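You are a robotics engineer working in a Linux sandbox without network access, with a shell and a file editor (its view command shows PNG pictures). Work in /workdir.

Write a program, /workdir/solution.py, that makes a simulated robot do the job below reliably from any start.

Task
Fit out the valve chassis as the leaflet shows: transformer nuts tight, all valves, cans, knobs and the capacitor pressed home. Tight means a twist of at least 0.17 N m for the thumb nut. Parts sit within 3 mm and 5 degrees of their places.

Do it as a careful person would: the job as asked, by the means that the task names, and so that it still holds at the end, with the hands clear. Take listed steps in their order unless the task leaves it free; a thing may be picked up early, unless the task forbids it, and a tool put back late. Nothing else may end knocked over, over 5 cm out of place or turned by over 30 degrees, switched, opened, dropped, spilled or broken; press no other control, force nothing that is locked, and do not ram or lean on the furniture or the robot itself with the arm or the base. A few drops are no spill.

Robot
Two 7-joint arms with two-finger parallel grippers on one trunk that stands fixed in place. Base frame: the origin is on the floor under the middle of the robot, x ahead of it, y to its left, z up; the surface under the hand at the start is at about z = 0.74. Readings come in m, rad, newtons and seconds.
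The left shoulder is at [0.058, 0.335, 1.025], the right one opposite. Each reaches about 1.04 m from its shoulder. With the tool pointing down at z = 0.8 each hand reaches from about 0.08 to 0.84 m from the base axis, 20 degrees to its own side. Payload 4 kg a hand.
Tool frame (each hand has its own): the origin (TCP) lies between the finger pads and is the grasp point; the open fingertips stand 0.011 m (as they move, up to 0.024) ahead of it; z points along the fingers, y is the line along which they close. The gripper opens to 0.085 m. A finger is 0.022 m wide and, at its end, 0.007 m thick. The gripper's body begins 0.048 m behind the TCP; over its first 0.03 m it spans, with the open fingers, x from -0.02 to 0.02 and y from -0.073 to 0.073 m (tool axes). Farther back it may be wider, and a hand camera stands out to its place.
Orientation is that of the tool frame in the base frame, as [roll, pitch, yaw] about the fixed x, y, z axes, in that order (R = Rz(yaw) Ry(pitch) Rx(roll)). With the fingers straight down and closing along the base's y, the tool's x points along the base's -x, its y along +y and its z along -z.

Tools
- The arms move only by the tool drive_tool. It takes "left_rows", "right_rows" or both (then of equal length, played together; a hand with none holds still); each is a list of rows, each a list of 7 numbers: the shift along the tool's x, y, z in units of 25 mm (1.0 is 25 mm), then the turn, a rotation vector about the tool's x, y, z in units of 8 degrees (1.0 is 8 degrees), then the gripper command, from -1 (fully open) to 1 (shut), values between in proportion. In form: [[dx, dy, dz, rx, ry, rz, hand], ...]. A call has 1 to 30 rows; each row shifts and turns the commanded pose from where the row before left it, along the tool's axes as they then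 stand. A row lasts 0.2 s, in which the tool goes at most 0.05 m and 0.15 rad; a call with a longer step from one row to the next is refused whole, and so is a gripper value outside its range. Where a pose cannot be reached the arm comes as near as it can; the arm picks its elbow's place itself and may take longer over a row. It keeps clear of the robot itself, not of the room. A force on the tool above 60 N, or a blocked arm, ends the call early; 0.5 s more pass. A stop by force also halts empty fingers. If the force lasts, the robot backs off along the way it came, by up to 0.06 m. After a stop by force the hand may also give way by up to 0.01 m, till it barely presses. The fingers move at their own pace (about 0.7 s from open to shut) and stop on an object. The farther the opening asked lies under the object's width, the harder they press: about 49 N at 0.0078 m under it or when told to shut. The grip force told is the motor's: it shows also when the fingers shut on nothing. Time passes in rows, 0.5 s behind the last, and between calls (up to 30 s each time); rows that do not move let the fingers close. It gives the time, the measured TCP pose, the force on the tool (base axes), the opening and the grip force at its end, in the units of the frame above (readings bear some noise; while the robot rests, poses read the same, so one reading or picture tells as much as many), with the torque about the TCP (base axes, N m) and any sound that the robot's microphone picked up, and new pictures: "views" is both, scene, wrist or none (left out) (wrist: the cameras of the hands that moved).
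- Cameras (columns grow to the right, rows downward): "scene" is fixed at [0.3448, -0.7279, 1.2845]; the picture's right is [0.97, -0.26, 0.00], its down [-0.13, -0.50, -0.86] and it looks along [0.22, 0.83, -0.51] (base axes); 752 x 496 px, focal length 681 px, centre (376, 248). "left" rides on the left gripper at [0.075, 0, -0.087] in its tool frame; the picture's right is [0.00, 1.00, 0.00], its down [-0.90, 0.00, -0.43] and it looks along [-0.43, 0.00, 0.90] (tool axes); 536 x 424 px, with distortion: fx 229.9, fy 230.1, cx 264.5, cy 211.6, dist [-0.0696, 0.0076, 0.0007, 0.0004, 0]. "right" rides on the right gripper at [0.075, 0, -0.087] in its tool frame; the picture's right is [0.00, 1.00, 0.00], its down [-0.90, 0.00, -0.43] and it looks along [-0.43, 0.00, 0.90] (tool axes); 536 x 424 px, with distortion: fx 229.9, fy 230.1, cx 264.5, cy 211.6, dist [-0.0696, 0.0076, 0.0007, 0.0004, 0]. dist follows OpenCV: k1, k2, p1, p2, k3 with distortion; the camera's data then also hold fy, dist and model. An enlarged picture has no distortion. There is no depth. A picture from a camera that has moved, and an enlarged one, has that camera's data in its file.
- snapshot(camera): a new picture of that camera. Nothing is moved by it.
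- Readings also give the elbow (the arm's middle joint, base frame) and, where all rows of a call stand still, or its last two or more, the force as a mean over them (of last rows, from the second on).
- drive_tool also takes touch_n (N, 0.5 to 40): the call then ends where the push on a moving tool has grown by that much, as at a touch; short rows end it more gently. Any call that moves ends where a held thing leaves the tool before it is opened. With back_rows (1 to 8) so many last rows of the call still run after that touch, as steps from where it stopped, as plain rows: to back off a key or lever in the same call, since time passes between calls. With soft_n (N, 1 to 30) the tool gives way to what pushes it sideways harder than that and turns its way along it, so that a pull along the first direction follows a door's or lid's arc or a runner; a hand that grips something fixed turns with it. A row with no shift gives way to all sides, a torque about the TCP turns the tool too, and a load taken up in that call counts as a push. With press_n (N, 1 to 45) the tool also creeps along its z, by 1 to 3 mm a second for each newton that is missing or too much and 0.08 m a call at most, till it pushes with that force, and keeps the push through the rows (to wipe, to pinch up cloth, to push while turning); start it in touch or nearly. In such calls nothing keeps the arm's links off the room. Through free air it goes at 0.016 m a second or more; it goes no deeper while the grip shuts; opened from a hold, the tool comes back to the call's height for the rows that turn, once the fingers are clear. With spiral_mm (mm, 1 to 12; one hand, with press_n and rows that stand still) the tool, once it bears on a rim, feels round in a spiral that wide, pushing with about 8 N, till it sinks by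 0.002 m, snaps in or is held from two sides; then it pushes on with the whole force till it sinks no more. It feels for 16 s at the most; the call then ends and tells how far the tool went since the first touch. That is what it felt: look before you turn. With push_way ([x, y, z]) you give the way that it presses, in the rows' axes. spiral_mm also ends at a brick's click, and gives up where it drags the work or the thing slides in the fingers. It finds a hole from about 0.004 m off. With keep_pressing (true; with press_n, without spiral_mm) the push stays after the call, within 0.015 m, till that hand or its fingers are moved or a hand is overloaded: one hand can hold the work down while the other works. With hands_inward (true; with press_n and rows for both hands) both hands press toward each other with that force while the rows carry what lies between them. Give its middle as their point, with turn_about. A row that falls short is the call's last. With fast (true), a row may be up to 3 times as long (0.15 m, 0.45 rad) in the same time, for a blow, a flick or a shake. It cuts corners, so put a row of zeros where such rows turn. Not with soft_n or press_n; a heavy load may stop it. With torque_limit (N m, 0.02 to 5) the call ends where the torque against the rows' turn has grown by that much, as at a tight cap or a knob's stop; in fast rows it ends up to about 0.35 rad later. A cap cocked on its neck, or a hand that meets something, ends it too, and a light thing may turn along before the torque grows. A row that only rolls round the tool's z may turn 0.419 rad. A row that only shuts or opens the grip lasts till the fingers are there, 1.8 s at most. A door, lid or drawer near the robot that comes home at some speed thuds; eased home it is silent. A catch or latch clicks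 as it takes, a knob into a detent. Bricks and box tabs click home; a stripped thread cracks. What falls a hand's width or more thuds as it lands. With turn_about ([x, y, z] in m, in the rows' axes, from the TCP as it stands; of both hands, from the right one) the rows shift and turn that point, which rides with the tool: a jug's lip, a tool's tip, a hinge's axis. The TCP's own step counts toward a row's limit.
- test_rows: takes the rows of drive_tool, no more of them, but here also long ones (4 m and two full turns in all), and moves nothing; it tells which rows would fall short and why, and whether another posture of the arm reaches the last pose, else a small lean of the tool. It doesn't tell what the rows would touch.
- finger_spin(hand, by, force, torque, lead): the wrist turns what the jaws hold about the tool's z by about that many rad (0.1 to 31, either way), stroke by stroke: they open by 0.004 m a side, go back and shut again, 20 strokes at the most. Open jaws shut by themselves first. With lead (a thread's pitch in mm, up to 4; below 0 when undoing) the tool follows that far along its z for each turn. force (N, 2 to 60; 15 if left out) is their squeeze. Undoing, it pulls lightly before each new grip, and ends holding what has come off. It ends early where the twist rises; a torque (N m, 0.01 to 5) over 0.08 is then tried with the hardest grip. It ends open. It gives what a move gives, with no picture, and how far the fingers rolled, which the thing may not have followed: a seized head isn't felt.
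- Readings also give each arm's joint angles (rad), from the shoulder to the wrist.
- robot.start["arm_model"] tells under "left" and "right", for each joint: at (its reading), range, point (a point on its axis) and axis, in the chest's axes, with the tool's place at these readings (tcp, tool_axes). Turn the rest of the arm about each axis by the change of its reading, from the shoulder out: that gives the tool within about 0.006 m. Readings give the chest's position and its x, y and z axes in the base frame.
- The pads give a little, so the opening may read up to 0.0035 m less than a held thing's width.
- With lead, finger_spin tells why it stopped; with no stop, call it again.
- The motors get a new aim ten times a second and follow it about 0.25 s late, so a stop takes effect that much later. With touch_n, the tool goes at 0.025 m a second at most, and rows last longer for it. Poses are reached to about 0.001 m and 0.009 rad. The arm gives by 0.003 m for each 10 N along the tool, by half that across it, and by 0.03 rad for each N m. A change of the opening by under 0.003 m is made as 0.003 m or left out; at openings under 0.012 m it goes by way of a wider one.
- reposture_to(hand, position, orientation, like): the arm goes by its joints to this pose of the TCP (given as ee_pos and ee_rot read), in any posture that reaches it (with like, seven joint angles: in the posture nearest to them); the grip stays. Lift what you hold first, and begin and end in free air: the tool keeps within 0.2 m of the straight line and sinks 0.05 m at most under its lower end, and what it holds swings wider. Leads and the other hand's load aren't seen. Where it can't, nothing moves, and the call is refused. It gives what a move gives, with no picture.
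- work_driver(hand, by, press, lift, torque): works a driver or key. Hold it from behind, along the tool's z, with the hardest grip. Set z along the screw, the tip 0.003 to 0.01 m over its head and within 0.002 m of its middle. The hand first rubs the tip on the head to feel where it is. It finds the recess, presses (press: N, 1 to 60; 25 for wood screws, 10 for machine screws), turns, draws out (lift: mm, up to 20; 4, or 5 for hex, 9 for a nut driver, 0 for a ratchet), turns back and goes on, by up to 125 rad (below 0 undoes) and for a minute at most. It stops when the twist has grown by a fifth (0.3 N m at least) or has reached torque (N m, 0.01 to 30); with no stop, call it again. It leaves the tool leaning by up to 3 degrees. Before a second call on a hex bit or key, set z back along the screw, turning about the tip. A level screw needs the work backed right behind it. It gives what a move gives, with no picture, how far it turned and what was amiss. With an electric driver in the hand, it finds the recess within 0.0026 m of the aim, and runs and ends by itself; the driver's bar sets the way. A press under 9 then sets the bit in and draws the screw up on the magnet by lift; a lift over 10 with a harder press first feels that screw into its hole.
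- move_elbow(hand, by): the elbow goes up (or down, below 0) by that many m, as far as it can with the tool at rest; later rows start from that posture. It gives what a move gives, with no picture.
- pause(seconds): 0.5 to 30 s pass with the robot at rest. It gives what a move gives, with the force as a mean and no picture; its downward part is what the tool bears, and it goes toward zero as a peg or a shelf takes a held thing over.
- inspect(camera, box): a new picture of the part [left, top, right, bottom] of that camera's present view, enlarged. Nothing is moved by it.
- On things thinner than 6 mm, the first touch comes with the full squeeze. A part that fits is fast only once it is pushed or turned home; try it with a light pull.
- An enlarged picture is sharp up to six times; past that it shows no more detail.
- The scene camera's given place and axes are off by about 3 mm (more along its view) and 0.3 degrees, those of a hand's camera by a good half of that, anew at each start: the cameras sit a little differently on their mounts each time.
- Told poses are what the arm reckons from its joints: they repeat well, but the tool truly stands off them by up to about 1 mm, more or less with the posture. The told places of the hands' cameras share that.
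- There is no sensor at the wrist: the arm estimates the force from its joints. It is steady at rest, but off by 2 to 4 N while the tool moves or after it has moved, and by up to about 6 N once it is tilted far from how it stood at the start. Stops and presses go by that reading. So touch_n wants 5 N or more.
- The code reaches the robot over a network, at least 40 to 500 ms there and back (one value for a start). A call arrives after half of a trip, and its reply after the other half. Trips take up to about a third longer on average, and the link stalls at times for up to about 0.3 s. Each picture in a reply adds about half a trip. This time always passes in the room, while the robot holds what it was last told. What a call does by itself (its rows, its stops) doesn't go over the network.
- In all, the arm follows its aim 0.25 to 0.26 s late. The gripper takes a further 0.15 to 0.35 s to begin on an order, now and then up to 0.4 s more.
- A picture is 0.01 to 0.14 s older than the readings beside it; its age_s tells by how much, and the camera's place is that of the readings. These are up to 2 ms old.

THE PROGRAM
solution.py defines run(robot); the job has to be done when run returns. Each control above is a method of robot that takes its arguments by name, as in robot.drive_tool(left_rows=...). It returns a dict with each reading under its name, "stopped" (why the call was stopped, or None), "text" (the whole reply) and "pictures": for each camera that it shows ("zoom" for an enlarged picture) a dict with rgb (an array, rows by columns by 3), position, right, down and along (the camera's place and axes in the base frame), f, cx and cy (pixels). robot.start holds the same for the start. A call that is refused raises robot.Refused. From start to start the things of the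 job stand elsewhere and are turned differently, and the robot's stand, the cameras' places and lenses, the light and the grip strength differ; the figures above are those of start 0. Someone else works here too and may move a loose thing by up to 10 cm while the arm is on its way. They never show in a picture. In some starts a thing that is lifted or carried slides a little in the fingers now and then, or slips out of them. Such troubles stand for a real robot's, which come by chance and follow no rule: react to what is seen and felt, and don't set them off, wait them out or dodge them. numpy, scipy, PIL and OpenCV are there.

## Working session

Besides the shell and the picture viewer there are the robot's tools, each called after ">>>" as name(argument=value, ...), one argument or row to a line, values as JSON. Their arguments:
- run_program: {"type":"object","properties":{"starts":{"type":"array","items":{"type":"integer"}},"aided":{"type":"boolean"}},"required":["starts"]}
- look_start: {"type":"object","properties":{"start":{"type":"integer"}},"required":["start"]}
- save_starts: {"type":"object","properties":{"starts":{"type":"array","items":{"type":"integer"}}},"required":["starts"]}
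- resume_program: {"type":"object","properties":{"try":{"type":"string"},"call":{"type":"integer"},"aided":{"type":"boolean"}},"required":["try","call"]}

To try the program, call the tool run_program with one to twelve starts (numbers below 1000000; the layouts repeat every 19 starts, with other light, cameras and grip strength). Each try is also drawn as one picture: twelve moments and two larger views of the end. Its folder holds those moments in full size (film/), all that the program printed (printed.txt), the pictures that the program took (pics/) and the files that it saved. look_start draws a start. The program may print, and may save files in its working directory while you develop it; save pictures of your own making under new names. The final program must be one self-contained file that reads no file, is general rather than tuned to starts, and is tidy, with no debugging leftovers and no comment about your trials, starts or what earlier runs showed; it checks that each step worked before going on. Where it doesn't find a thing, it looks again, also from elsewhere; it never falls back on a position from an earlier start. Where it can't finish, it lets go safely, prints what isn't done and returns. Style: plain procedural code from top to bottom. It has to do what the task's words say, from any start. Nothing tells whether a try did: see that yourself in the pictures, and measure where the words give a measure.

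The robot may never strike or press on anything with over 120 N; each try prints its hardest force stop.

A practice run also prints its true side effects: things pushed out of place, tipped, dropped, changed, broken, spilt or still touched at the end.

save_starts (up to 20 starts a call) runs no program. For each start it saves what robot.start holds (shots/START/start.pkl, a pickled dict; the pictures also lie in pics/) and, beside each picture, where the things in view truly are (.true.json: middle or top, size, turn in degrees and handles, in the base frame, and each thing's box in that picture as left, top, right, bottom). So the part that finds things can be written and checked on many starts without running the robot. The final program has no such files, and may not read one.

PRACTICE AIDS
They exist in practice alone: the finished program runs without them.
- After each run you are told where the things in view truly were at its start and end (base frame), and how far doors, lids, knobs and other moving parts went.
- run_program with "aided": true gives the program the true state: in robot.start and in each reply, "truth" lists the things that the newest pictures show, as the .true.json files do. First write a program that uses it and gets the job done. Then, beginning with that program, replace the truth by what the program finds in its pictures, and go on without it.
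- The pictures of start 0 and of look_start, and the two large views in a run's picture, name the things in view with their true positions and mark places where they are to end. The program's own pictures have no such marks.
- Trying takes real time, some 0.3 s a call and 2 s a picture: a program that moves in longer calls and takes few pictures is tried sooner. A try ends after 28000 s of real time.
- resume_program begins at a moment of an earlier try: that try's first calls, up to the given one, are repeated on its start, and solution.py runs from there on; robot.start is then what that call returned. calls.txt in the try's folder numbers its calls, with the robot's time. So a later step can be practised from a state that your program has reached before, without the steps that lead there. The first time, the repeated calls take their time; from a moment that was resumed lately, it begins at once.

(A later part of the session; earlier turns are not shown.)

```bash
cd /workdir; cat src/40_find.py
```

```text
# ---------------------------------------------------------------- finding things

def awkwardness(view, places):
    """Low for a camera that looks straight down on a place and has it well inside its picture."""
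    margin = margin_in(view, places)
    return np.linalg.norm((places - view.position)[..., :2], axis=-1) + np.maximum(55 - margin, 0) * 0.004 + (margin < 1)


def bench_map(views, height, scale, known=()):
    """All pictures joined into one map at this height, each place taken from the camera nearest above it.

    It also tells how strange a place looks, beside the known things, to any camera near by, and to which."""
    middle, half = np.array([0.63, 0.08, height]), np.array([0.39, 0.74])
    tops = [set_background(top_view(view, middle, half, scale), known) for view in views]
    rows, columns = tops[0].seen.shape
    whole = SimpleNamespace(position=middle + 100 * UP, axes=tops[0].axes, focal=100 * scale, centre=np.array([columns // 2, rows // 2]))
    whole.places = back_project(whole, np.dstack(np.meshgrid(np.arange(columns), np.arange(rows))), height)
    awkward = np.array([awkwardness(view, whole.places) for view in views])
    nearest = (awkward.argmin(0), *np.indices((rows, columns)))
    whole.image, whole.seen = np.array([top.image for top in tops])[nearest], np.array([top.seen for top in tops])[nearest]
    unexplained = np.array([top.rest for top in tops]) * (awkward < awkward.min(0) + 0.05)
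    whole.strange, whole.witness = unexplained.max(0), unexplained.argmax(0)
    return set_background(whole, [])


def best_of(items):
    return max(items, key=lambda item: item.fit)


def match_all(tops, item, reach):
    matches = [match(top, item, reach) for top in tops]
    found = thing(item.kind, np.mean([each.centre for each in matches], axis=0), item.axes)
    found.fit = np.mean([each.fit for each in matches])
    return found


def refine(tops, item, reach, steps=(8, 4, 2, 1)):
    """Shift and turn a thing, in ever smaller steps of degrees, till it fits these top views best."""
    best = match_all(tops, item, reach)
    for step in np.radians(steps):
        best = best_of([best] + [match_all(tops, thing(best.kind, best.centre, yawed(angle) @ best.axes), 0.004) for angle in (-step, step)])
    return best


def find_large(views, kind, top_height, known):
    """Look for the chassis or a rack all over the bench."""
    whole = set_background(bench_map(views, TABLE + top_height, 250), known)
    centre = [0.63, 0.08, TABLE + SHAPES[kind].length / 2]
    rough = sorted((match(whole, thing(kind, centre, yawed(angle)), 0.8) for angle in np.radians(np.arange(0, 360, 7.2))), key=lambda item: item.fit)
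    fine = [set_background(bench_map(views, TABLE + top_height, 500), known)]
    return best_of([refine(fine, item, 0.012, (3, 1.5, 0.7, 0.4)) for item in rough[-3:]])


def find_bench(job, views):
    """The outline of the mat, which ends on the left at a wall, and the leaflet, which is known by its foot."""
    whole = bench_map(views, TABLE, 500, [job.chassis])
    red, blue, brightness = np.moveaxis(cv2.blur(whole.image, (3, 3)), -1, 0)
    mat = cv2.morphologyEx((whole.seen & (np.hypot(red, blue) < 0.6)).astype(np.uint8), cv2.MORPH_OPEN, np.ones((9, 9))) > 0
    job.outline = cv2.convexHull(whole.places[mat][:, :2].astype(np.float32))
    job.wall = whole.places[mat.sum(1) > 0.4 * mat.sum(1).max(), 0, 1].max()
    paper = whole.seen & (np.hypot(red - 1.7, blue - 0.3) < 0.6) & (brightness > -0.15) & (whole.strange > 1.5) & (whole.places[..., 0] > 0.7)
    paper = cv2.morphologyEx(cv2.morphologyEx(paper.astype(np.uint8), cv2.MORPH_OPEN, np.ones((9, 2))), cv2.MORPH_CLOSE, np.ones((5, 5)))
    front = whole.places[np.arange(len(paper)), paper.argmax(1)][paper.any(1)]
    job.furniture, most = [], 50
    for angle in np.radians(np.arange(-20, 20.1, 0.5)) if len(front) else ():
        depth, along, _ = (front @ yawed(angle)).T
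        together = (np.abs(depth - depth[:, None]) < 0.004) & (np.abs(along - along[:, None] - LEAFLET_WIDTH / 2) < LEAFLET_WIDTH / 2 + 0.002)
        foot = front[together[together.sum(1).argmax()]]
        if len(foot) > most:
            job.furniture, most = [thing("leaflet", (foot[0] + foot[-1]) / 2, yawed(angle))], len(foot)


def on_bench(job, point):
    """Whether a point lies on the open mat, short of the clutter at its back."""
    leaflet = [solid for item in job.furniture if item.kind == "leaflet" for solid in solids_of(item)]
    inside = cv2.pointPolygonTest(job.outline, point[:2].tolist(), True)
    return point[0] < FAR_EDGE - 0.035 and inside > 0.004 and clearance(point[None], leaflet) > 0


def sight_landmarks(job, view, hiding, reach):
    """The chassis's landmarks that a picture shows, each with its pixel."""
    scale = min(2000, 1.2 * view.focal / (view.position[2] - TABLE - PLATE / 1000))
    top = top_view(view, spot_on(job.chassis, 0, 0, PLATE), 0.2, scale)
    weights = np.float32([0.3, 0.3, 1.0])
    image, expected = weights * top.image, weights * render(top, [job.chassis, *fitted_parts(job), *hiding])[..., :3]
    half, span = int(0.018 * scale), int(reach * scale)
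    sightings = []
    for mark in [mark for mark in LANDMARKS if all(place[:2] != mark[:2] for _, place in job.fitted)]:
        point = spot_on(job.chassis, *mark)
        pixel = project(top, point)
        u, v = np.round(pixel).astype(int)
        window = np.s_[v - half - span:v + half + span + 1, u - half - span:u + half + span + 1]
        if top.seen[max(v - half + 2, 0):v + half - 1, max(u - half + 2, 0):u + half - 1].all() and margin_in(top, point) > half + span + 1:
            scores = cv2.matchTemplate(image[window], expected[v - half:v + half + 1, u - half:u + half + 1], cv2.TM_CCOEFF_NORMED)
            x, y, fraction = peak(scores)
            if scores[y, x] > 0.72 and scores[y, x] == scores.max():
                sightings.append((mark, project(view, back_project(top, pixel + (x, y) + fraction - span, point[2]))))
    return sightings


def fit_chassis(job, views, reach, hiding=(), calibrate=False):
    """Place the chassis by its landmarks and, if asked, measure how the cameras sit. Tells how many landmarks agree."""
    seen = [(view, sight_landmarks(job, view, hiding, reach)) for view in views]
    seen = [(view, *map(np.array, zip(*sightings))) for view, sightings in seen if sightings]
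    if sum(len(marks) for _, marks, _ in seen) < 2:
        return 0
    centre, axes, told = job.chassis.centre, job.chassis.axes, np.vstack([marks for _, marks, _ in seen])
    doubt = np.where(np.abs(told[:, 0]) == PLATE_SIZE[0] / 2, 0.001, 0.0005)

    def misses(guess):
        job.chassis.centre, job.chassis.axes = centre + [guess[0], guess[1], 0], yawed(guess[2]) @ axes
        if calibrate:
            job.mount = dict(zip(HANDS, guess[3:].reshape(2, 6)))
        found = [back_project(remount(view, job.mount[view.hand]), pixels, TABLE + marks[:, 2:] / 1000) for view, marks, pixels in seen]
        return ((np.vstack(found) - spot_on(job.chassis, *told.T))[:, :2] / doubt[:, None]).ravel()

    spread = np.r_[0.002, 0.002, 0.005, ([0.002] * 3 + [0.003] * 3) * 2 * calibrate]
    start = np.r_[0, 0, 0, np.concatenate([job.mount[hand] for hand in HANDS])][:len(spread)]
    answer = least_squares(lambda guess: np.r_[misses(guess), guess / spread], start, x_scale=spread, loss="soft_l1").x
    agreeing = (np.hypot(*misses(answer).reshape(-1, 2).T) < 3).sum()
    for view in views:
        remount(view, job.mount[view.hand])
    return agreeing


def locate_chassis(job, views):
    """Find the chassis in these pictures, where it was or anywhere else."""
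    if not job.chassis or fit_chassis(job, views, 0.008) < 10:
        earlier, job.chassis = job.chassis, find_large(views, "chassis", PLATE / 1000, [])
        if fit_chassis(job, views, 0.008) < 6:
            job.chassis = earlier
            raise Trouble("the chassis is not to be seen")


def fitted_parts(job):
    return [thing(kind, spot_on(job.chassis, *place), job.chassis.axes) for kind, place in job.fitted]


def fixtures(job):
    return [job.chassis, *job.furniture, *fitted_parts(job)] if job.chassis else []


def floor_at(job, point):
    """The height of what a part rests on here: the bench, a rack, the chassis's plate or the transformer on it."""
    under = [item for item in fixtures(job) if item.kind in SIZES and (np.abs((point - item.centre) @ item.axes)[:2] * 2000 < SIZES[item.kind]).all()]
    return max([TABLE] + [centre[2] + half[2] for centre, _, half in (solids_of(item)[0] for item in under)])


def is_lying(part):
    return abs(part.axes[2, 2]) < 0.5


def flipped(part):
    return thing(part.kind, part.centre, part.axes @ turn([np.pi, 0, 0]))


def resting_poses(job, kind, view, place):
    """The ways in which a part seen toward this place may be resting."""
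    model = SHAPES[kind]
    if kind == "transformer":
        ways = [(yawed(angle), model.length / 2) for angle in np.radians(np.arange(0, 180, 15))]
    else:
        ways = [(np.eye(3), model.length / 2)] + [(turn([np.pi, 0, 0]), model.length / 2)] * ("valve" not in kind and kind != "nut")
        ways += [(yawed(angle) @ turn([0, np.pi / 2, 0]), model.radius) for angle in np.radians(np.arange(0, 360 if "valve" in kind else 180, 18))]
    poses = []
    for floor, pins_at in ((0.0, 0.0), (0.015, 0.0085), (0.045, 0.051), (0.082, 0.082)):
        if abs(floor_at(job, back_project(view, project(view, place), TABLE + floor + 0.012)) - TABLE - floor) < 0.001 or not floor:
            for axes, height in ways:
                base = pins_at if model.pins and axes[2, 2] > 0.5 else floor
                poses.append(thing(kind, back_project(view, project(view, place), TABLE + base + height), axes))
    return poses


def overlap(a, b):
    """Whether two parts would take up the same room."""
    core = a.centre + np.linspace(-0.4, 0.4, 7)[:, None] * SHAPES[a.kind].length * a.axes[:, 2]
    return clearance(core, solids_of(b)) < 0.6 * SHAPES[a.kind].radius


def views_of(views, part, known, most, scale, half=0.09):
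    """Top views round a part, from the cameras nearest above it."""
    near = sorted(views, key=lambda view: awkwardness(view, part.centre))
    near = near[:1] + [view for view in near[1:most] if margin_in(view, part.centre) >= 50]
    return [set_background(top_view(view, part.centre, half, scale), known) for view in near]


def brightness_at(view, points):
    pixels = project(view, points).astype(np.float32)
    return cv2.remap(view.image[..., 2], pixels[..., 0], pixels[..., 1], cv2.INTER_LINEAR)


def base_shows(view, can):
    """Whether the end of a lying can that is taken for its base shows thin bright pins, or a black opening."""
    model, axis = SHAPES[can.kind], can.axes[:, 2]
    base, across = can.centre - axis * model.length / 2, np.linspace(-0.012, 0.012, 61)[:, None] * np.cross(UP, axis)
    if not model.pins:
        return brightness_at(view, base + across[16:-16] + np.linspace(-0.005, 0.005, 7)[:, None, None] * UP).mean() < -1.55
    profile = brightness_at(view, base + across + np.linspace(0.001, 0.005, 9)[:, None, None] * axis).mean(0, keepdims=True)
    return (profile - cv2.morphologyEx(profile, cv2.MORPH_OPEN, np.ones((1, 13))))[0, 7:-7].max() > 0.3


def wafer_brightness(view, valve):
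    """How bright a lying valve is all across, just above its pins, where the pale wafer should be."""
    model, angles = SHAPES[valve.kind], np.linspace(-0.7, 0.7, 15)
    arc = model.radius * np.column_stack([np.cos(angles), np.sin(angles)]) @ tool_axes(view.position - valve.centre, valve.axes[:, 2]).T[:2]
    arcs = valve.centre + (np.linspace(0.005, 0.012, 15)[:, None, None] - model.length / 2) * valve.axes[:, 2] + arc
    return np.convolve(np.percentile(brightness_at(view, arcs), 25, axis=1), np.ones(5) / 5, "valid").max()


def right_way_round(views, known, part):
    """A lying valve with its base at the end where the pictures show it."""
    if not is_lying(part) or not SHAPES[part.kind].dome:
        return part
    view = min(views, key=lambda view: awkwardness(view, part.centre))
    top, = views_of([view], part, known, 1, 1400)
    return max((match(top, way, 0.008) for way in (part, flipped(part))), key=lambda way: way.fit + 0.3 * wafer_brightness(view, way))


def merit(part):
    """A match's fit beside what is usual for its kind, less a doubt where it rests in an unlikely way."""
    unlikely = is_lying(part) if part.kind in FLAT_PARTS else not is_lying(part)
    return part.fit / USUAL_FIT.get(part.kind, 0.85) - 0.15 * unlikely


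def rests_soundly(job, part):
    """Whether a part's lowest point is at the height of what lies under it."""
    foot = part.centre[2] - (SHAPES[part.kind].radius if is_lying(part) else SHAPES[part.kind].length / 2)
    return on_bench(job, part.centre) and abs(foot - floor_at(job, part.centre)) < 0.01


def candidates_at(job, views, view, place, kinds, known):
    """The likeliest parts, of these kinds, to be what a picture shows at a place."""
    top = set_background(top_view(view, place, 0.11, 330), known)
    rough = []
    for kind in kinds:
        matches = sorted((match(top, pose, SHAPES[kind].length / 3 + 0.01) for pose in resting_poses(job, kind, view, place)), key=merit, reverse=True)
        for lying in (True, False):
            rough += islice((part for part in matches if is_lying(part) == lying and part.fit > 0.1 and rests_soundly(job, part)), 1)
    return [refine(views_of(views, part, known, 2, 700), part, 0.006, (6, 3)) for part in sorted(rough, key=merit)[-4:]]


def likeliest_set(candidates, credits, wanted):
    """The candidates of the highest credit in all that neither overlap nor outnumber their kind."""
    if not candidates:
        return []
    clashes = [np.isin(range(len(candidates)), (i, j)) for (i, a), (j, b) in combinations(enumerate(candidates), 2)
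               if np.linalg.norm(a.centre - b.centre) < 0.07 and (overlap(a, b) or overlap(b, a))]
    kinds = [[part.kind == kind for part in candidates] for kind in wanted]
    limits = np.array(kinds + clashes, float), 0, [*wanted.values()] + [1] * len(clashes)
    chosen = milp(-np.array(credits), integrality=1, bounds=(0, 1), constraints=limits).x
    return [part for part, taken in zip(candidates, chosen) if taken > 0.5]


def times_missed(job, part):
    """How often a part of this kind was looked for here in vain."""
    return sum(ghost.kind == part.kind and overlap(part, ghost) for ghost in job.ghosts)


def find_parts(job, views):
    """The loose parts: every spot that the known things leave unexplained is tried against each missing kind."""
    def credit(part):
        if any(overlap(part, other) for other in fitted_parts(job)):
            return -1.0
        return merit(part) - 0.15 * times_missed(job, part) - 0.1 * (floor_at(job, part.centre) > TABLE + 0.03)

    wanted = {kind: SHAPES[kind].count - sum(fitted == kind for fitted, _ in job.fitted) for kind in PARTS}
    found, tried = [], [refine(views_of(views, part, fixtures(job), 2, 700), part, 0.004, (3,)) for part in job.loose]
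    for least in (0.55, 0.4, 0.25):
        missing = [kind for kind in PARTS if sum(part.kind == kind for part in found) < wanted[kind]]
        if not missing:
            break
        known = fixtures(job) + found
        whole = bench_map(views, TABLE + 0.012, 500, known)
        blobs = cv2.GaussianBlur(cv2.erode(np.minimum(whole.strange, 5), np.ones((3, 3))), (0, 0), 3)
        seeds = (blobs == cv2.dilate(blobs, np.ones((13, 13)))) & (blobs > 1.3 * least)
        for place, witness in zip(whole.places[seeds], whole.witness[seeds]):
            if on_bench(job, place):
                tried += candidates_at(job, views, views[witness], place, missing, known)
        likely = [part for part in tried if credit(part) > least]
        found = likeliest_set(likely, [credit(part) - 0.9 * least for part in likely], wanted)
    for i, part in enumerate(found):
        known = fixtures(job) + found[:i] + found[i + 1:]
        found[i] = refine(views_of(views, part, known, 2, 1200), right_way_round(views, known, part), 0.004, (3, 1.5))
    return found
```

```bash
cd /workdir; cat src/50_look.py src/60_plan.py
```

```text
# ---------------------------------------------------------------- looking

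def look(job, hand, point, zoom=2.0):
    """An enlarged picture round a point."""
    position, axes = pose_of(job, hand)
    local = ((point - position) @ axes - CAMERA_AT) @ CAMERA_AXES
    half = np.round(PICTURE_SIZE / 2 / zoom)
    middle = np.round(np.clip(local[:2] / local[2] * FOCAL + PICTURE_SIZE / 2, half, PICTURE_SIZE - half))
    reply = job.robot.inspect(camera=hand, box=np.r_[middle - half, middle + half].astype(int).tolist())
    return make_view(reply["pictures"]["zoom"], hand, job.mount[hand])


def viewpoint(hand, spot, distance, roll=0.0):
    """A pose from which the hand's camera sees a spot past the fingers, as nearly from above as the arm allows."""
    outward = unit((spot - SHOULDER[hand]) * [1, 1, 0])
    poses = []
    for lean in np.radians([0, -7, 7, -14, 14, 21, 28, 35]):
        axes = turn(lean * np.cross(outward, UP)) @ tool_axes(yawed(roll) @ outward, -UP)
        poses.append((spot - axes @ (distance * unit([-0.12, 0, 1]) + CAMERA_AT), axes))
    return min(poses, key=lambda pose: max(strain(hand, pose), 0.8))


def sweep(job):
    """Pictures of the whole bench, taken with both hands, from other spots each time."""
    offset = np.array([(0, 0, 0), (0.04, -0.06, 0), (-0.03, 0.04, 0)][job.sweeps % 3])
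    job.sweeps += 1
    views = []
    for i, y in enumerate((0.55, 0.35, 0.15)):
        for x in (0.42, 0.62, 0.82)[::(-1) ** i]:
            spots = {"left": np.array([x, min(y + offset[1], 0.55), TABLE]) + offset * [1, 0, 0], "right": np.array([x, y - 0.6, TABLE]) + offset}
            travel(job, {hand: viewpoint(hand, spots[hand], 0.36) for hand in HANDS})
            views += [look(job, hand, spots[hand]) for hand in HANDS]
    return views


def calibration_views(job):
    """The chassis seen by each hand with its wrist rolled both ways, which shows how the camera sits."""
    views = []
    for hand in HANDS:
        spot = min((spot_on(job.chassis, x, 0, PLATE) for x in (-40, 40)), key=lambda spot: np.linalg.norm(spot - SHOULDER[hand]))
        for roll in (1.9, -1.9):
            send(job, hand, viewpoint(hand, spot, 0.27, roll))
            views.append(look(job, hand, spot))
    return views


def survey(job):
    """Find the chassis, what stands round it and all loose parts anew."""
    job.opening = dict.fromkeys(HANDS, 0.06)
    views = sweep(job)
    locate_chassis(job, views)
    find_bench(job, views)
    if not job.calibrated:
        views += calibration_views(job)
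        for reach in (0.008, 0.003):
            job.calibrated = fit_chassis(job, views, reach, calibrate=True) > 15
    for kind in RACK_HOLES:
        rack_found = find_large(views, kind, SHAPES[kind].length, fixtures(job))
        if rack_found.fit > 0.5:
            job.furniture.append(refine(views_of(views, rack_found, fixtures(job), 3, 900, 0.14), rack_found, 0.006, (1, 0.5, 0.25)))
    job.loose, job.views = find_parts(job, views), views


def find_chassis_again(job, hand):
    """Look with the free hand all round the place where the chassis was last seen."""
    spots = [spot_on(job.chassis, x, 0, PLATE) for x in (-110, 0, 110)]
    views = []
    for spot in spots:
        send(job, hand, viewpoint(hand, spot, 0.36))
        views.append(look(job, hand, spot))
    locate_chassis(job, views)


def look_closely(job, hand, part):
    """Check a part from near by, and correct its place and its turn. Gives the picture."""
    view = look(job, hand, part.centre)
    known = fixtures(job) + [other for other in job.loose if other is not part]
    tops = views_of([view], part, known, 1, 1500)
    turns = (9, 5, 3, 1.5, 0.7) if is_lying(part) or part.kind == "transformer" else ()
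    found = refine(tops, part, 0.015, turns)
    in_place = np.linalg.norm(found.centre - part.centre) < 0.006
    if found.fit < (0.3 if in_place else 0.45) - 0.08 * times_missed(job, part):
        job.ghosts.append(part)
        raise Trouble(f"the {part.kind} is no longer where it was")
    found = refine(tops, right_way_round([view], known, found), 0.005, turns[3:])
    part.centre, part.axes = found.centre, found.axes
    return view


def look_at_end(job, hand, can):
    """Find out which end of a lying can is its base, by a slanting look at the end that is easier to see."""
    model, solids, options = SHAPES[can.kind], obstacles(job, can), []
    for way, aside in product((can, flipped(can)), (0, -0.3, 0.3, -0.6, 0.6)):
        axis = way.axes[:, 2]
        sight, end = unit(0.5 * axis + aside * np.cross(UP, axis) - UP), can.centre - axis * model.length / 2
        hidden = max(0.008 - clearance(end - np.linspace(0.002, 0.15, 30)[:, None] * sight, solids), 0)
        for angle, back in product(np.radians(np.arange(0, 360, 30)), (0.15, 0.45)):
            axes = tool_axes(heading(angle), sight) @ turn([0, back, 0])
            pose = end - 0.24 * sight - axes @ CAMERA_AT, axes
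            options.append((10 * strain(hand, pose) ** 4 + 1000 * hidden + abs(aside) + apart(job.aim[hand], pose)[1], pose, way))
    options.sort(key=lambda option: option[0])
    _, pose, way = next((option for option in options if room_at(solids, [option[1]], FULL_OPEN) > 0.02), options[0])
    can.axes = way.axes
    send(job, hand, pose)
    if not base_shows(look_closely(job, hand, can), can):
        can.centre, can.axes = can.centre + can.axes[:, 2] * 0.0065 * (model.pins > 0), flipped(can).axes

# ---------------------------------------------------------------- choosing grasps

def hold_of(part, pose):
    """A part's place in the frame of the tool that takes it. The jaws centre it and turn it square to themselves."""
    position, axes = pose
    own = axes.T @ part.axes
    if part.kind != "transformer" and abs(own[1, 2]) < 0.5:
        own = tool_axes(np.cross([0, 1, 0], own[:, 2]), own[:, 2])
    across = own[:, np.abs(own[1]).argmax()]
    return thing(part.kind, (part.centre - position) @ axes * [1, 0, 1], turn(swing(across, np.round(across[1]) * np.array([0, 1, 0]))) @ own)


def carrying(hold, centre, axes):
    """The tool pose that puts a held part at this place."""
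    tool = axes @ hold.axes.T
    return centre - tool @ hold.centre, tool


def carried(hold, pose):
    return thing(hold.kind, pose[0] + pose[1] @ hold.centre, pose[1] @ hold.axes)


def grip_lines(part):
    """Where the jaws can close on a part: a cost, the point between them, their direction and the part's width there."""
    model, axis = SHAPES[part.kind], part.axes[:, 2]
    if part.kind == "transformer":
        return [(2.0 * i, part.centre, sign * part.axes[:, i], SIZES["transformer"][i] / 1000) for i in (0, 1) for sign in (1, -1)]
    if not is_lying(part):
        point = part.centre + UP * (model.length / 2 - model.dome - 0.003)
        return [(0.0, point, heading(angle), 2 * model.radius) for angle in np.radians(np.arange(0, 360, 20))]
    across = np.cross(UP, axis)
    near_base = model.length / 2 if part.kind in FLAT_PARTS else max(model.length - model.dome - 0.041, 0.01)
    places = {0.0: near_base, 0.7: near_base + 0.007, 1.0: max(near_base - 0.012, 0.009), 1.2: model.length / 2, 1.5: model.length - model.dome - 0.008}
    lines = [(cost, part.centre + (place - model.length / 2) * axis, sign * across, 2 * model.radius) for cost, place in places.items() for sign in (1, -1)]
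    if model.length < FULL_OPEN - 0.008:
        lines += [(3.0 + 200 * abs(aside) + 8 * abs(skew), part.centre + aside * across, sign * yawed(skew) @ axis, model.length)
                  for aside, skew, sign in product((0, -0.004, 0.004, -0.007, 0.007), (0, -0.2, 0.2), (1, -1))]
    return lines


def grasps(job, part):
    """The ways to take a part that keep the fingertips off what it rests on, the plainest first."""
    floor, ways = floor_at(job, part.centre), []
    for cost, point, closing, width in grip_lines(part):
        rolls = (0, -12, 12, -22, 22) if is_lying(part) and abs(closing @ part.axes[:, 2]) < 0.5 else (0,)
        for roll, pitch, slack in product(rolls, (0, -15, 15, -30, 30, -45, 45), (0.014, 0.007)):
            axes = tool_axes(np.cross(UP, closing), -UP) @ turn([np.radians(roll), 0, 0]) @ turn([0, np.radians(pitch), 0])
            opening = min(width + slack, FULL_OPEN)
            droop = 0.011 * abs(axes[2, 0]) + (opening / 2 + 0.008) * abs(axes[2, 1])
            deep = min((point[2] - floor - 0.0015 - droop) / -axes[2, 2], 0.015 if is_lying(part) else 0.022)
            for depth, shallow in ((deep, 0.0), (0.004 if is_lying(part) else 0.6 * deep, 1.0)):
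                if 0.003 <= depth <= deep:
                    pose = point + axes[:, 2] * (depth - tip_ahead(width)), axes
                    failures = sum(np.max(np.divide(apart(pose, failed), (0.006, 0.15))) < 1 for failed in job.failed_grasps)
                    total = cost + abs(pitch) / 25 + abs(roll) / 8 + shallow + (slack < 0.01) + 3 * failures
                    ways.append(SimpleNamespace(cost=total, pose=pose, opening=opening, width=width))
    return sorted(ways, key=lambda way: way.cost)


def crowding(room):
    return np.inf if room < 0.0015 else 4 * max(0.0, 1 - room / 0.006)


def effort(hand, *poses):
    load = strain(hand, *poses)
    return np.inf if load > 1 else 2 * load


def overreach(hand, pose, kind):
    """A cost for holding a part so far out that the arm would sag under it."""
    return 150 * apart(pose, within_reach(hand, pose, kind))[0]


def hover_rise(job, kind, place):
    """How far above its place a part has to be to pass over all that stands on the chassis."""
    highest = max([91] + [z + 500 * SHAPES[other].length for other, (_, _, z) in job.fitted])
    return (highest + 16 - place[2]) / 1000 + SHAPES[kind].length / 2


def best_placing(job, hand, hold, place):
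    """The best turn, about the upright, in which a held part can be brought home; and its cost."""
    best = np.inf, None
    if hold.axes[2, 2] > (-0.999 if hold.kind == "nut" else -0.85 if hold.kind == "transformer" else -0.9):
        return best
    solids, rise = obstacles(job), hover_rise(job, hold.kind, place)
    opening = 2 * SHAPES[hold.kind].radius + 0.008 if abs(hold.axes[1, 1]) < 0.5 or hold.kind != "transformer" else 0.08
    for angle in np.radians(np.arange(0, 360, 180 if hold.kind == "transformer" else 15)):
        pose = carrying(hold, spot_on(job.chassis, *place), job.chassis.axes @ yawed(angle))
        above = shifted(pose, (rise - 0.01) * UP)
        cost = effort(hand, pose, above) + overreach(hand, above, hold.kind) + 0.2 * abs(posture(hand, pose)[2])
        if cost < best[0]:
            cost += crowding(clearance(hand_points(shifted(pose, 0.006 * (hold.kind == "nut") * UP), opening), solids) - 0.001)
            best = min(best, (cost, angle), key=lambda option: option[0])
    return best


def best_receiving(job, hand, kind, taken, place):
    """The best hold from above, on a part whose lower `taken` metres lie in the other hand; and its cost."""
    model, best = SHAPES[kind], (np.inf, None)
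    for lean, grip in product(np.radians([0, -8, 8, -16, 16, -24, 24]), (0.026, 0.018)):
        tips = 0.0045 if kind in FLAT_PARTS else max(model.length - model.dome - grip, taken + 0.011 * abs(np.sin(lean)))
        held = model.length - model.dome - tips
        cost = 10 * abs(lean) + 120 * (0.026 - held)
        if cost < best[0] and held > 0.008:
            axes = turn([0, np.pi + lean, 0])
            hold = thing(kind, UP * (tip_ahead(2 * model.radius) - 0.008) + axes[:, 2] * (model.length / 2 - tips - 0.008), axes)
            best = min(best, (cost + best_placing(job, hand, hold, place)[0], hold), key=lambda option: option[0])
    return best


def onward(job, hand, hold, place, memo):
    """What can follow a grasp: its cost, and the hold for the other hand if the part is to be handed over."""
    slope, model = hold.axes[2, 2], SHAPES[hold.kind]
    if hold.kind != "transformer" and -0.05 < slope < 0.75 and abs(hold.axes[1, 2]) < 0.5:
        crossing = model.length / 2 - hold.centre[0] / hold.axes[0, 2]
        key = hand, round(crossing + 0.015 + 0.01 * slope, 3)
        if key not in memo:
            memo[key] = best_receiving(job, OTHER[hand], hold.kind, key[1], place)
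        return 1 + memo[key][0], memo[key][1]
    key = hand, *np.round(hold.centre, 3), *np.round(hold.axes.ravel(), 2)
    if key not in memo:
        memo[key] = best_placing(job, hand, hold, place)[0]
    return memo[key], None


def solids_round(job, part):
    """The solids near a part, but for the one that it rests on."""
    floor = floor_at(job, part.centre)
    return [solid for solid in obstacles(job, part)
            if clearance(part.centre[None], [solid]) < 0.25 and abs(solid[0][2] + solid[2][-1] - floor) > 0.001]


def plan_pick(job, part, place):
    """The best hand and grasp for a part. Where none leads on to `place`, the part is to be put aside first."""
    solids, best, memo = solids_round(job, part), SimpleNamespace(cost=np.inf), {}
    for way in grasps(job, part):
        for hand in HANDS if way.cost < best.cost else ():
            hover, lifted = backed_off(way.pose, 0.065), shifted(way.pose, 0.025 * UP)
            distance, angle = apart(job.aim[hand], hover)
            cost = way.cost + effort(hand, way.pose, hover, lifted) + overreach(hand, lifted, part.kind)
            cost += min(8 * distance + 4 * angle, 1.0) + 0.1 * angle
            if cost < best.cost:
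                hold = hold_of(part, way.pose)
                further, receiving = onward(job, hand, hold, place, memo) if place else (np.inf, None)
                cost += min(further, DETOUR)
            if cost < best.cost:
                cost += crowding(clearance(hand_points(way.pose, way.opening), solids))
            if cost < best.cost:
                best = SimpleNamespace(cost=cost, part=part, hand=hand, way=way, hover=hover, hold=hold, receiving=receiving, aside=further > DETOUR)
    return best


def plan_nudge(job, part):
    """A hand, a pose with its shut fingertips on top of a part, and the shift that gives the part most room."""
    model, solids = SHAPES[part.kind], solids_round(job, part)
    core = part.centre + np.linspace(-0.4, 0.4, 5)[:, None] * model.length * part.axes[:, 2]
    shifts = [0.035 * heading(angle) for angle in np.radians(np.arange(0, 360, 15))]
    shift = max(shifts, key=lambda shift: sum(clearance(core + share * shift, solids) for share in (0.15, 0.4, 0.8)))
    top, options = part.centre + UP * (model.radius if is_lying(part) else model.length / 2), []
    for hand, angle, pitch in product(HANDS, np.radians(np.arange(0, 360, 20)), np.radians([0, -20, 20, -40, 40])):
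        axes = tool_axes(heading(angle), -UP) @ turn([0, pitch, 0])
        pose = top - axes @ lowest_tip(axes), axes
        poses = [pose, shifted(pose, shift), shifted(pose, 0.06 * UP)]
        cost = effort(hand, *poses) + 3 * abs(pitch) + abs(unit(shift) @ axes[:, 1])
        options.append((cost + crowding(room_at(solids, poses, 0.0)) if cost < np.inf else cost, hand, pose))
    cost, hand, pose = min(options, key=lambda option: option[0])
    if cost == np.inf:
        raise Trouble(f"the fingers can't get at the {part.kind}")
    return hand, pose, shift


def plan_handover(job, giver, receiving):
    """Poses for both hands, in a V low over the free bench, and the pose from which the taking hand comes in."""
    hold, taker, solids = job.hold[giver], OTHER[giver], obstacles(job)
    rise = np.pi / 4 - np.arcsin(hold.axes[2, 2]) / 2
    axes = tool_axes(np.cross([1.0, 0, 0], [0, SIDE[taker] * np.cos(rise), np.sin(rise)]), [0, SIDE[taker] * np.cos(rise), np.sin(rise)])
    opening, beyond_top, options = 2 * SHAPES[hold.kind].radius + 0.028, (SHAPES[hold.kind].dome + 0.05) * axes[:, 2], []
    for x, y, z in product((0.37, 0.43, 0.49, 0.55, 0.61), np.arange(-0.35, 0.31, 0.05), (0.82, 0.86, 0.9, 0.95)):
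        centre = np.array([x, y, z])
        giving = min((carrying(hold, centre, axes @ yawed(angle)) for angle in (0, np.pi)), key=lambda pose: pose[1][2, 2])
        taking = max((carrying(receiving, centre, axes @ yawed(angle)) for angle in (np.pi / 2, -np.pi / 2)), key=lambda pose: pose[1][0, 0])
        below = clearance(np.array([[x, y, TABLE + 0.01]]), solids_of(job.chassis)[:1])
        cost = (effort(giver, giving) + effort(taker, taking, shifted(taking, beyond_top)) + 10 * z + 25 * max(0.1 - below, 0)
                + 10 * max(0.43 - x, 0) + 2 * np.linalg.norm(centre - job.aim[giver][0]))
        options.append((cost, giving, taking))
    for cost, giving, taking in sorted(options, key=lambda option: option[0]):
        waiting = shifted(taking, beyond_top)
        if cost < np.inf and room_at(solids, [giving, backed_off(giving, 0.06), taking, waiting], opening) > 0.02:
            return giving, taking, waiting
    raise Trouble("there is no room to hand the part over")


def plan_aside(job, hand, pickers):
    """A pose that sets the held part down in the open, in easy reach of one of the `pickers`."""
    hold, solids, options = job.hold[hand], obstacles(job), []
    model, axes = SHAPES[hold.kind], hold.rest
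    height = TABLE + (model.radius if abs(axes[2, 2]) < 0.5 else model.length / 2)
    for x, y in product(np.arange(0.34, 0.72, 0.03), np.arange(-0.42, 0.55, 0.03)):
        centre = np.array([x, y, height])
        free = clearance(np.array([[x, y, TABLE + 0.01]]), solids) - model.length / 2
        stretch = min(abs(np.linalg.norm((centre - SHOULDER[picker])[:2]) - 0.51) for picker in pickers)
        cost = 100 * max(0.05 - free, 0) + 100 * max(stretch - 0.15, 0) + 2 * np.linalg.norm(centre - job.aim[hand][0])
        for angle in np.radians(np.arange(0, 360, 45)) if free > 0.015 else ():
            pose = carrying(hold, centre, yawed(angle) @ axes)
            options.append((cost + effort(hand, pose, shifted(pose, 0.05 * UP)) + 0.2 * apart(job.aim[hand], pose)[1], pose))
    for cost, pose in sorted(options, key=lambda option: option[0]):
        if cost < np.inf and clearance(hand_points(pose, min(job.now[hand + "_width"] + 0.014, FULL_OPEN)), solids) > 0.008:
            return pose
    raise Trouble("there is no room to put the part down")


def pickers_for(job, kind, place):
    """The hands that can take a part from a handy spot and get it to its place."""
    if kind in FLAT_PARTS:
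        hold = thing(kind, UP * (0.0255 - SHAPES[kind].length / 2), turn([0, np.pi, 0]) @ yawed(np.pi / 2 * (kind == "transformer")))
        costs = {hand: best_placing(job, hand, hold, place)[0] for hand in HANDS}
    else:
        costs = {hand: best_receiving(job, OTHER[hand], kind, 0.025, place)[0] for hand in HANDS}
    return [hand for hand in HANDS if costs[hand] <= min(costs.values()) + 2]
```

```bash
cd /workdir; cat src/70_act.py src/90_run.py
```

```text
# ---------------------------------------------------------------- handling parts

def heard(job, sound):
    return sound in job.now.get("heard", "")


def close_on(job, hand, width):
    """Shut the jaws. Tells whether they hold something of this width; if not, they open again and back off."""
    if -0.0033 < set_grip(job, hand, 0.0) - width < 0.06 * width:
        return True
    let_go(job, hand, max(width + 0.01 - job.now[hand + "_width"], 0.006))
    glide(job, hand, backed_off(job.aim[hand], 0.05))
    return False


def feel_toward(job, hand, goal):
    """Go gently to a pose; if something is in the way, back out."""
    start = job.aim[hand]
    if glide(job, hand, goal, touch_n=10) and apart(job.aim[hand], goal)[0] > 0.004:
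        glide(job, hand, start)
        raise Trouble("something is in the way of the fingers")


def take_hold(job, hand, part, rest):
    """Note how a part sits in the jaws, and how it would rest if it were put down."""
    job.hold[hand] = hold_of(part, pose_of(job, hand))
    job.hold[hand].rest = rest


def lift(job, hand, part):
    """Raise the part in the jaws, gently. Tells whether it came up; if it proves to be fast, the jaws let go of it."""
    start = job.aim[hand]
    if glide(job, hand, within_reach(hand, shifted(start, 0.025 * UP), part.kind), touch_n=20 if part.kind == "transformer" else 9):
        glide(job, hand, start)
        let_go(job, hand, 0.008)
        return False
    job.failed_grasps.pop()
    return True


def pick(job, plan, place):
    """Look at the part from above its grasp, choose the grasp again by what is seen, and take the part."""
    part = plan.part
    ends_unknown = place and is_lying(part) and part.kind in CANS
    for _ in range(5):
        job.opening[plan.hand] = plan.way.opening
        if ends_unknown:
            look_at_end(job, plan.hand, part)
        else:
            send(job, plan.hand, plan.hover)
            look_closely(job, plan.hand, part)
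        ends_unknown, earlier, plan = False, plan, plan_pick(job, part, place)
        if plan.cost == np.inf:
            job.failed_grasps.append(earlier.way.pose)
            raise Trouble(f"there is no room for the fingers round the {part.kind}")
        if np.max(np.divide(apart(job.aim[plan.hand], plan.hover), (0.025, 0.3))) < 1:
            break
    else:
        raise Trouble(f"the {part.kind} looks different each time")
    hand, pose = plan.hand, plan.way.pose
    job.opening[hand] = plan.way.opening
    job.failed_grasps.append(pose)
    glide(job, hand, backed_off(pose, 0.035))
    feel_toward(job, hand, pose)
    if not close_on(job, hand, plan.way.width):
        job.ghosts.append(part)
        raise Trouble(f"the jaws did not close on a {part.kind}")
    job.loose = [other for other in job.loose if other is not part]
    take_hold(job, hand, part, carried(plan.hold, pose).axes)
    return plan


def nudge(job, part):
    """Draw a hemmed-in part toward the open, with the shut fingertips lightly on top of it."""
    hand, pose, shift = plan_nudge(job, part)
    job.opening[hand] = 0.0
    send(job, hand, shifted(pose, 0.06 * UP))
    if glide(job, hand, shifted(pose, -0.008 * UP), touch_n=6):
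        touching = shifted(job.aim[hand], -0.003 * UP)
        drive(job, {hand: [touching] + line_to(touching, shifted(touching, shift), 0.004)}, soft_n=12)
    withdraw(job, hand, 0.05)


def put_aside(job, hand, pickers):
    """Set the held part down on the bench."""
    hold, pose = job.hold[hand], plan_aside(job, hand, pickers)
    send(job, hand, shifted(pose, 0.03 * UP))
    glide(job, hand, shifted(pose, -0.012 * UP), touch_n=7)
    let_go(job, hand, 0.014)
    job.loose.append(carried(hold, pose))
    withdraw(job, hand, 0.05)


def hand_over(job, giver, receiving):
    """The other hand takes the part over its top. Both pairs of jaws centre it, one across the other."""
    taker, model = OTHER[giver], SHAPES[receiving.kind]
    giving, taking, waiting = plan_handover(job, giver, receiving)
    job.opening[taker] = 2 * model.radius + 0.028
    travel(job, {giver: giving, taker: waiting})
    feel_toward(job, taker, taking)
    if not close_on(job, taker, 2 * model.radius):
        raise Trouble(f"the other hand did not get hold of the {receiving.kind}")
    take_hold(job, taker, carried(job.hold[giver], pose_of(job, giver)), np.eye(3))
    let_go(job, giver, 0.02)
    glide(job, giver, backed_off(giving, 0.06))


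# ---------------------------------------------------------------- fitting parts

def approach(job, hand, place):
    """Carry the held part over its place and measure the chassis from there. Gives the tool's pose with the part home."""
    hold = job.hold[hand]
    rise = hover_rise(job, hold.kind, place) * UP
    for _ in range(3):
        angle = best_placing(job, hand, hold, place)[1]
        if angle is None:
            raise Trouble(f"the place of the {hold.kind} is out of reach")
        planned = carrying(hold, spot_on(job.chassis, *place), job.chassis.axes @ yawed(angle))
        send(job, hand, within_reach(hand, shifted(planned, rise)))
        view = look(job, hand, spot_on(job.chassis, *place[:2], PLATE), zoom=1.15)
        if fit_chassis(job, [view], 0.008, [carried(hold, pose_of(job, hand))]) < 2:
            find_chassis_again(job, OTHER[hand])
            continue
        home = carrying(hold, spot_on(job.chassis, *place), job.chassis.axes @ yawed(angle))
        glide(job, hand, within_reach(hand, shifted(home, rise)))
        return home
    raise Trouble("the chassis is not where it was")


def height_above(job, hand, home):
    return job.now[hand + "_ee_pos"][2] - home[0][2]


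def lower(job, hand, home, entry, force):
    """Go down till the part, which may first touch `entry` above its home, bears on something."""
    glide(job, hand, within_reach(hand, shifted(home, (entry + 0.012) * UP)))
    glide(job, hand, shifted(home, -0.012 * UP), touch_n=force)


def push(job, hand, way, force, rows, **options):
    """Press with this force. Unless the call ends in a stop, the arm's aim is left beyond the tool by the arm's give."""
    stopped = drive(job, {hand: [job.aim[hand]] * rows}, press_n=force, push_way=(way @ job.aim[hand][1]).tolist(), **options)
    job.give = way * (0.0 if stopped else max(job.now[hand + "_force"][2], 0) / ARM_STIFFNESS)


def press(job, hand, force, rows=5):
    """Press down, slanting toward the shoulder against the arm's outward give. Tells whether something snapped in."""
    push(job, hand, unit(PRESS_SLANT * unit((SHOULDER[hand] - job.aim[hand][0]) * [1, 1, 0]) - UP), force, rows)
    return heard(job, "snap")


def withdraw(job, hand, rise):
    """Go straight up from where the tool stands."""
    start = pose_of(job, hand)
    job.aim[hand], job.give = shifted(job.aim[hand], job.give), np.zeros(3)
    drive(job, {hand: [start] + line_to(start, within_reach(hand, shifted(start, rise * UP)), 0.025)})
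    job.aim[hand] = pose_of(job, hand)


def drop_over_stud(job, hand, home, entry, seated, force):
    """Lower a part over its stud, feeling round for it till the part is no more than `seated` above its home."""
    for _ in range(3):
        lower(job, hand, home, entry, force)
        if height_above(job, hand, home) > seated:
            push(job, hand, -UP, 10, 3, spiral_mm=3)
        if height_above(job, hand, home) < seated + 0.005:
            return
        withdraw(job, hand, 0.015)
    raise Trouble(f"the {job.hold[hand].kind} does not go over its stud")


def seat_transformer(job, hand, home):
    drop_over_stud(job, hand, home, 0.046, 0.011, 12)
    let_go(job, hand, 0.01)


def set_nut_on(job, hand, home):
    """Set the nut on its stud and run it down."""
    drop_over_stud(job, hand, home, 0.011, 0.009, 6)
    nut = carried(job.hold[hand], pose_of(job, hand))
    let_go(job, hand, 0.008)
    withdraw(job, hand, 0.003)
    job.turned = 0.0
    tighten(job, hand, nut.centre, home[1])


def tighten(job, hand, centre, axes):
    """Take a nut on its stud by its upper part, and turn it till it has run down the thread and is tight."""
    height = TABLE + 0.0906 + tip_ahead(0.025)
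    feel_toward(job, hand, (np.array([*centre[:2], height]), axes))
    for _ in range(6):
        job.now = job.robot.finger_spin(hand=hand, by=20, force=15, torque=0.25, lead=0.8)
        job.aim[hand], job.opening[hand] = pose_of(job, hand), job.now[hand + "_width"]
        job.turned += job.now["fingers rolled"]
        stop = job.now["stopped"] or ""
        if "nothing" in stop:
            break
        if "twist" in stop and job.turned > 15:
            return
        if "twist" in stop:
            job.now = job.robot.finger_spin(hand=hand, by=-3, force=30)
            job.aim[hand] = pose_of(job, hand)
        elif job.aim[hand][0][2] < height - 0.0045:
            glide(job, hand, shifted(job.aim[hand], (height - 0.004 - job.aim[hand][0][2]) * UP))
    let_go(job, hand, 0.034 - job.now[hand + "_width"])
    raise Trouble("the nut did not run down its stud")


def press_harder(job, hand, home):
    """Press a part that stands in its socket with more force than the jaws can hold.

    A valve slides up in them till the palm bears on its dome; a flat top is pressed with the fingertips."""
    part = carried(job.hold[hand], home)
    model = SHAPES[part.kind]
    if not model.dome:
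        let_go(job, hand, 0.008)
        withdraw(job, hand, 0.035)
        set_grip(job, hand, 0.0)
        lower(job, hand, (part.centre + model.length / 2 * UP - home[1] @ lowest_tip(home[1]), home[1]), 0.002, 6)
    if not heard(job, "snap") and not press(job, hand, 45, rows=15):
        raise Trouble(f"the {part.kind} does not snap in")
    if model.dome:
        let_go(job, hand, 0.008)


def press_home(job, hand, home):
    """Press the held part in. If it doesn't snap in, try all round its place, and press harder where it is in its socket."""
    hold, heights = job.hold[hand], []
    entry = {"screening can": 0.054, "knob": 0.011}.get(hold.kind, 0.0065)
    offsets = [np.zeros(3)] + [0.0022 * heading(angle) for angle in np.radians([0, 180, 60, 240, 120, 300])]
    for offset in offsets * 2:
        goal = shifted(home, home[1] @ offset * [1, 1, 0])
        lower(job, hand, goal, entry, 6)
        touched, force = height_above(job, hand, home), GRIP_SHARE * job.now[hand + "_grip_force"]
        if touched < 0.03 and (heard(job, "snap") or press(job, hand, force)):
            return let_go(job, hand, 0.008)
        heights.append(height_above(job, hand, home))
        sank = 0.0025 < touched - heights[-1] and heights[-1] < 0.0025
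        lowest = len(heights) >= len(offsets) and heights[-1] < min(min(heights) + 0.0006, max(heights) - 0.001)
        if heights[-1] < 0.0025 and press(job, hand, force, rows=10):
            return let_go(job, hand, 0.008)
        if touched < 0.03 and (sank or lowest or hold.kind == "screening can"):
            return press_harder(job, hand, goal)
        if len(heights) == len(offsets) and (np.ptp(heights) < 0.001 or min(heights) > 0.03):
            break
        withdraw(job, hand, 0.01)
    raise Trouble(f"the {hold.kind} does not find its socket")


def finish_in_place(job, hand, part, kind, place):
    """A part that is fast at its place has gone home already; a nut has caught its thread and is tightened."""
    try:
        if part.kind != kind or np.linalg.norm(part.centre - spot_on(job.chassis, *place)) > 0.008:
            raise Trouble(f"the {part.kind} does not come up")
        if kind == "nut":
            tighten(job, hand, part.centre, tool_axes(job.aim[hand][1][:, 0], -UP))
    finally:
        withdraw(job, hand, 0.06)
    job.fitted.append((kind, place))


def install(job, hand, place):
    kind = job.hold[hand].kind
    home = approach(job, hand, place)
    try:
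        {"transformer": seat_transformer, "nut": set_nut_on}.get(kind, press_home)(job, hand, home)
    finally:
        withdraw(job, hand, max(hover_rise(job, kind, place) - height_above(job, hand, home), 0.01))
    if heard(job, "pop"):
        raise Trouble(f"the {kind} came out again")
    job.fitted.append((kind, place))


# ---------------------------------------------------------------- the job

def choose_pick(job, kind, place):
    """The easiest part of this kind, or else a neighbour that has to go first; and the place that it is meant for."""
    parts = [part for part in job.loose if part.kind == kind]
    if not parts:
        raise Trouble(f"no loose {kind} is to be seen")
    on_chassis = [part for part in parts if floor_at(job, part.centre) > TABLE + 0.03]
    neighbours = [other for other in job.loose
                  if other.kind != kind and any(clearance(part.centre[None], solids_of(other)) < 0.06 for part in parts)]
    for choice, goal in ((on_chassis, place), (parts, place), (neighbours, None)):
        hopeful = [part for part in choice if sum(np.linalg.norm(pose[0] - part.centre) < 0.05 for pose in job.failed_grasps) < 3]
        plans = [plan for plan in (plan_pick(job, part, goal) for part in hopeful) if plan.cost < np.inf]
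        if plans:
            return min(plans, key=lambda plan: plan.cost), goal
    job.failed_grasps = []
    nudge(job, parts[0])
    raise Trouble(f"the {kind} had to be drawn into the open")


def fit_part(job, kind, place):
    """Fetch a part of this kind, by way of a handier spot if need be, and fit it at its place."""
    for _ in range(5):
        plan = pick(job, *choose_pick(job, kind, place))
        if not lift(job, plan.hand, plan.part):
            return finish_in_place(job, plan.hand, plan.part, kind, place)
        if plan.aside:
            put_aside(job, plan.hand, pickers_for(job, kind, place))
            continue
        if plan.receiving:
            hand_over(job, plan.hand, plan.receiving)
        return install(job, OTHER[plan.hand] if plan.receiving else plan.hand, place)
    raise Trouble(f"no grasp brings the {kind} to its place")


def free_hands(job):
    """Put down whatever the hands still hold."""
    for hand in HANDS:
        if job.hold[hand]:
            put_aside(job, hand, HANDS)


def run(robot):
    job = SimpleNamespace(robot=robot, now=robot.start, chassis=None, furniture=[], loose=[], fitted=[], views=[], wall=0.67,
                          ghosts=[], failed_grasps=[], sweeps=0, calibrated=False, mount={hand: np.zeros(6) for hand in HANDS},
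                          hold=dict.fromkeys(HANDS), opening=dict.fromkeys(HANDS, FULL_OPEN), give=np.zeros(3), turned=0.0)
    job.aim = {hand: pose_of(job, hand) for hand in HANDS}
    unsure, setbacks = True, 0
    while len(job.fitted) < len(STEPS) and setbacks < 8:
        try:
            if unsure:
                free_hands(job)
                survey(job)
            fit_part(job, *STEPS[len(job.fitted)])
            unsure, setbacks = False, 0
        except (Trouble, robot.Refused) as trouble:
            print(f"Setback: {trouble}.")
            unsure, setbacks = True, setbacks + 1
    for kind, _ in STEPS[len(job.fitted):]:
        print(f"Not done: {kind}.")
    try:
        free_hands(job)
        travel(job, {hand: parked(hand) for hand in HANDS})
    except (Trouble, robot.Refused) as trouble:
        print(f"The hands are not clear: {trouble}.")
```

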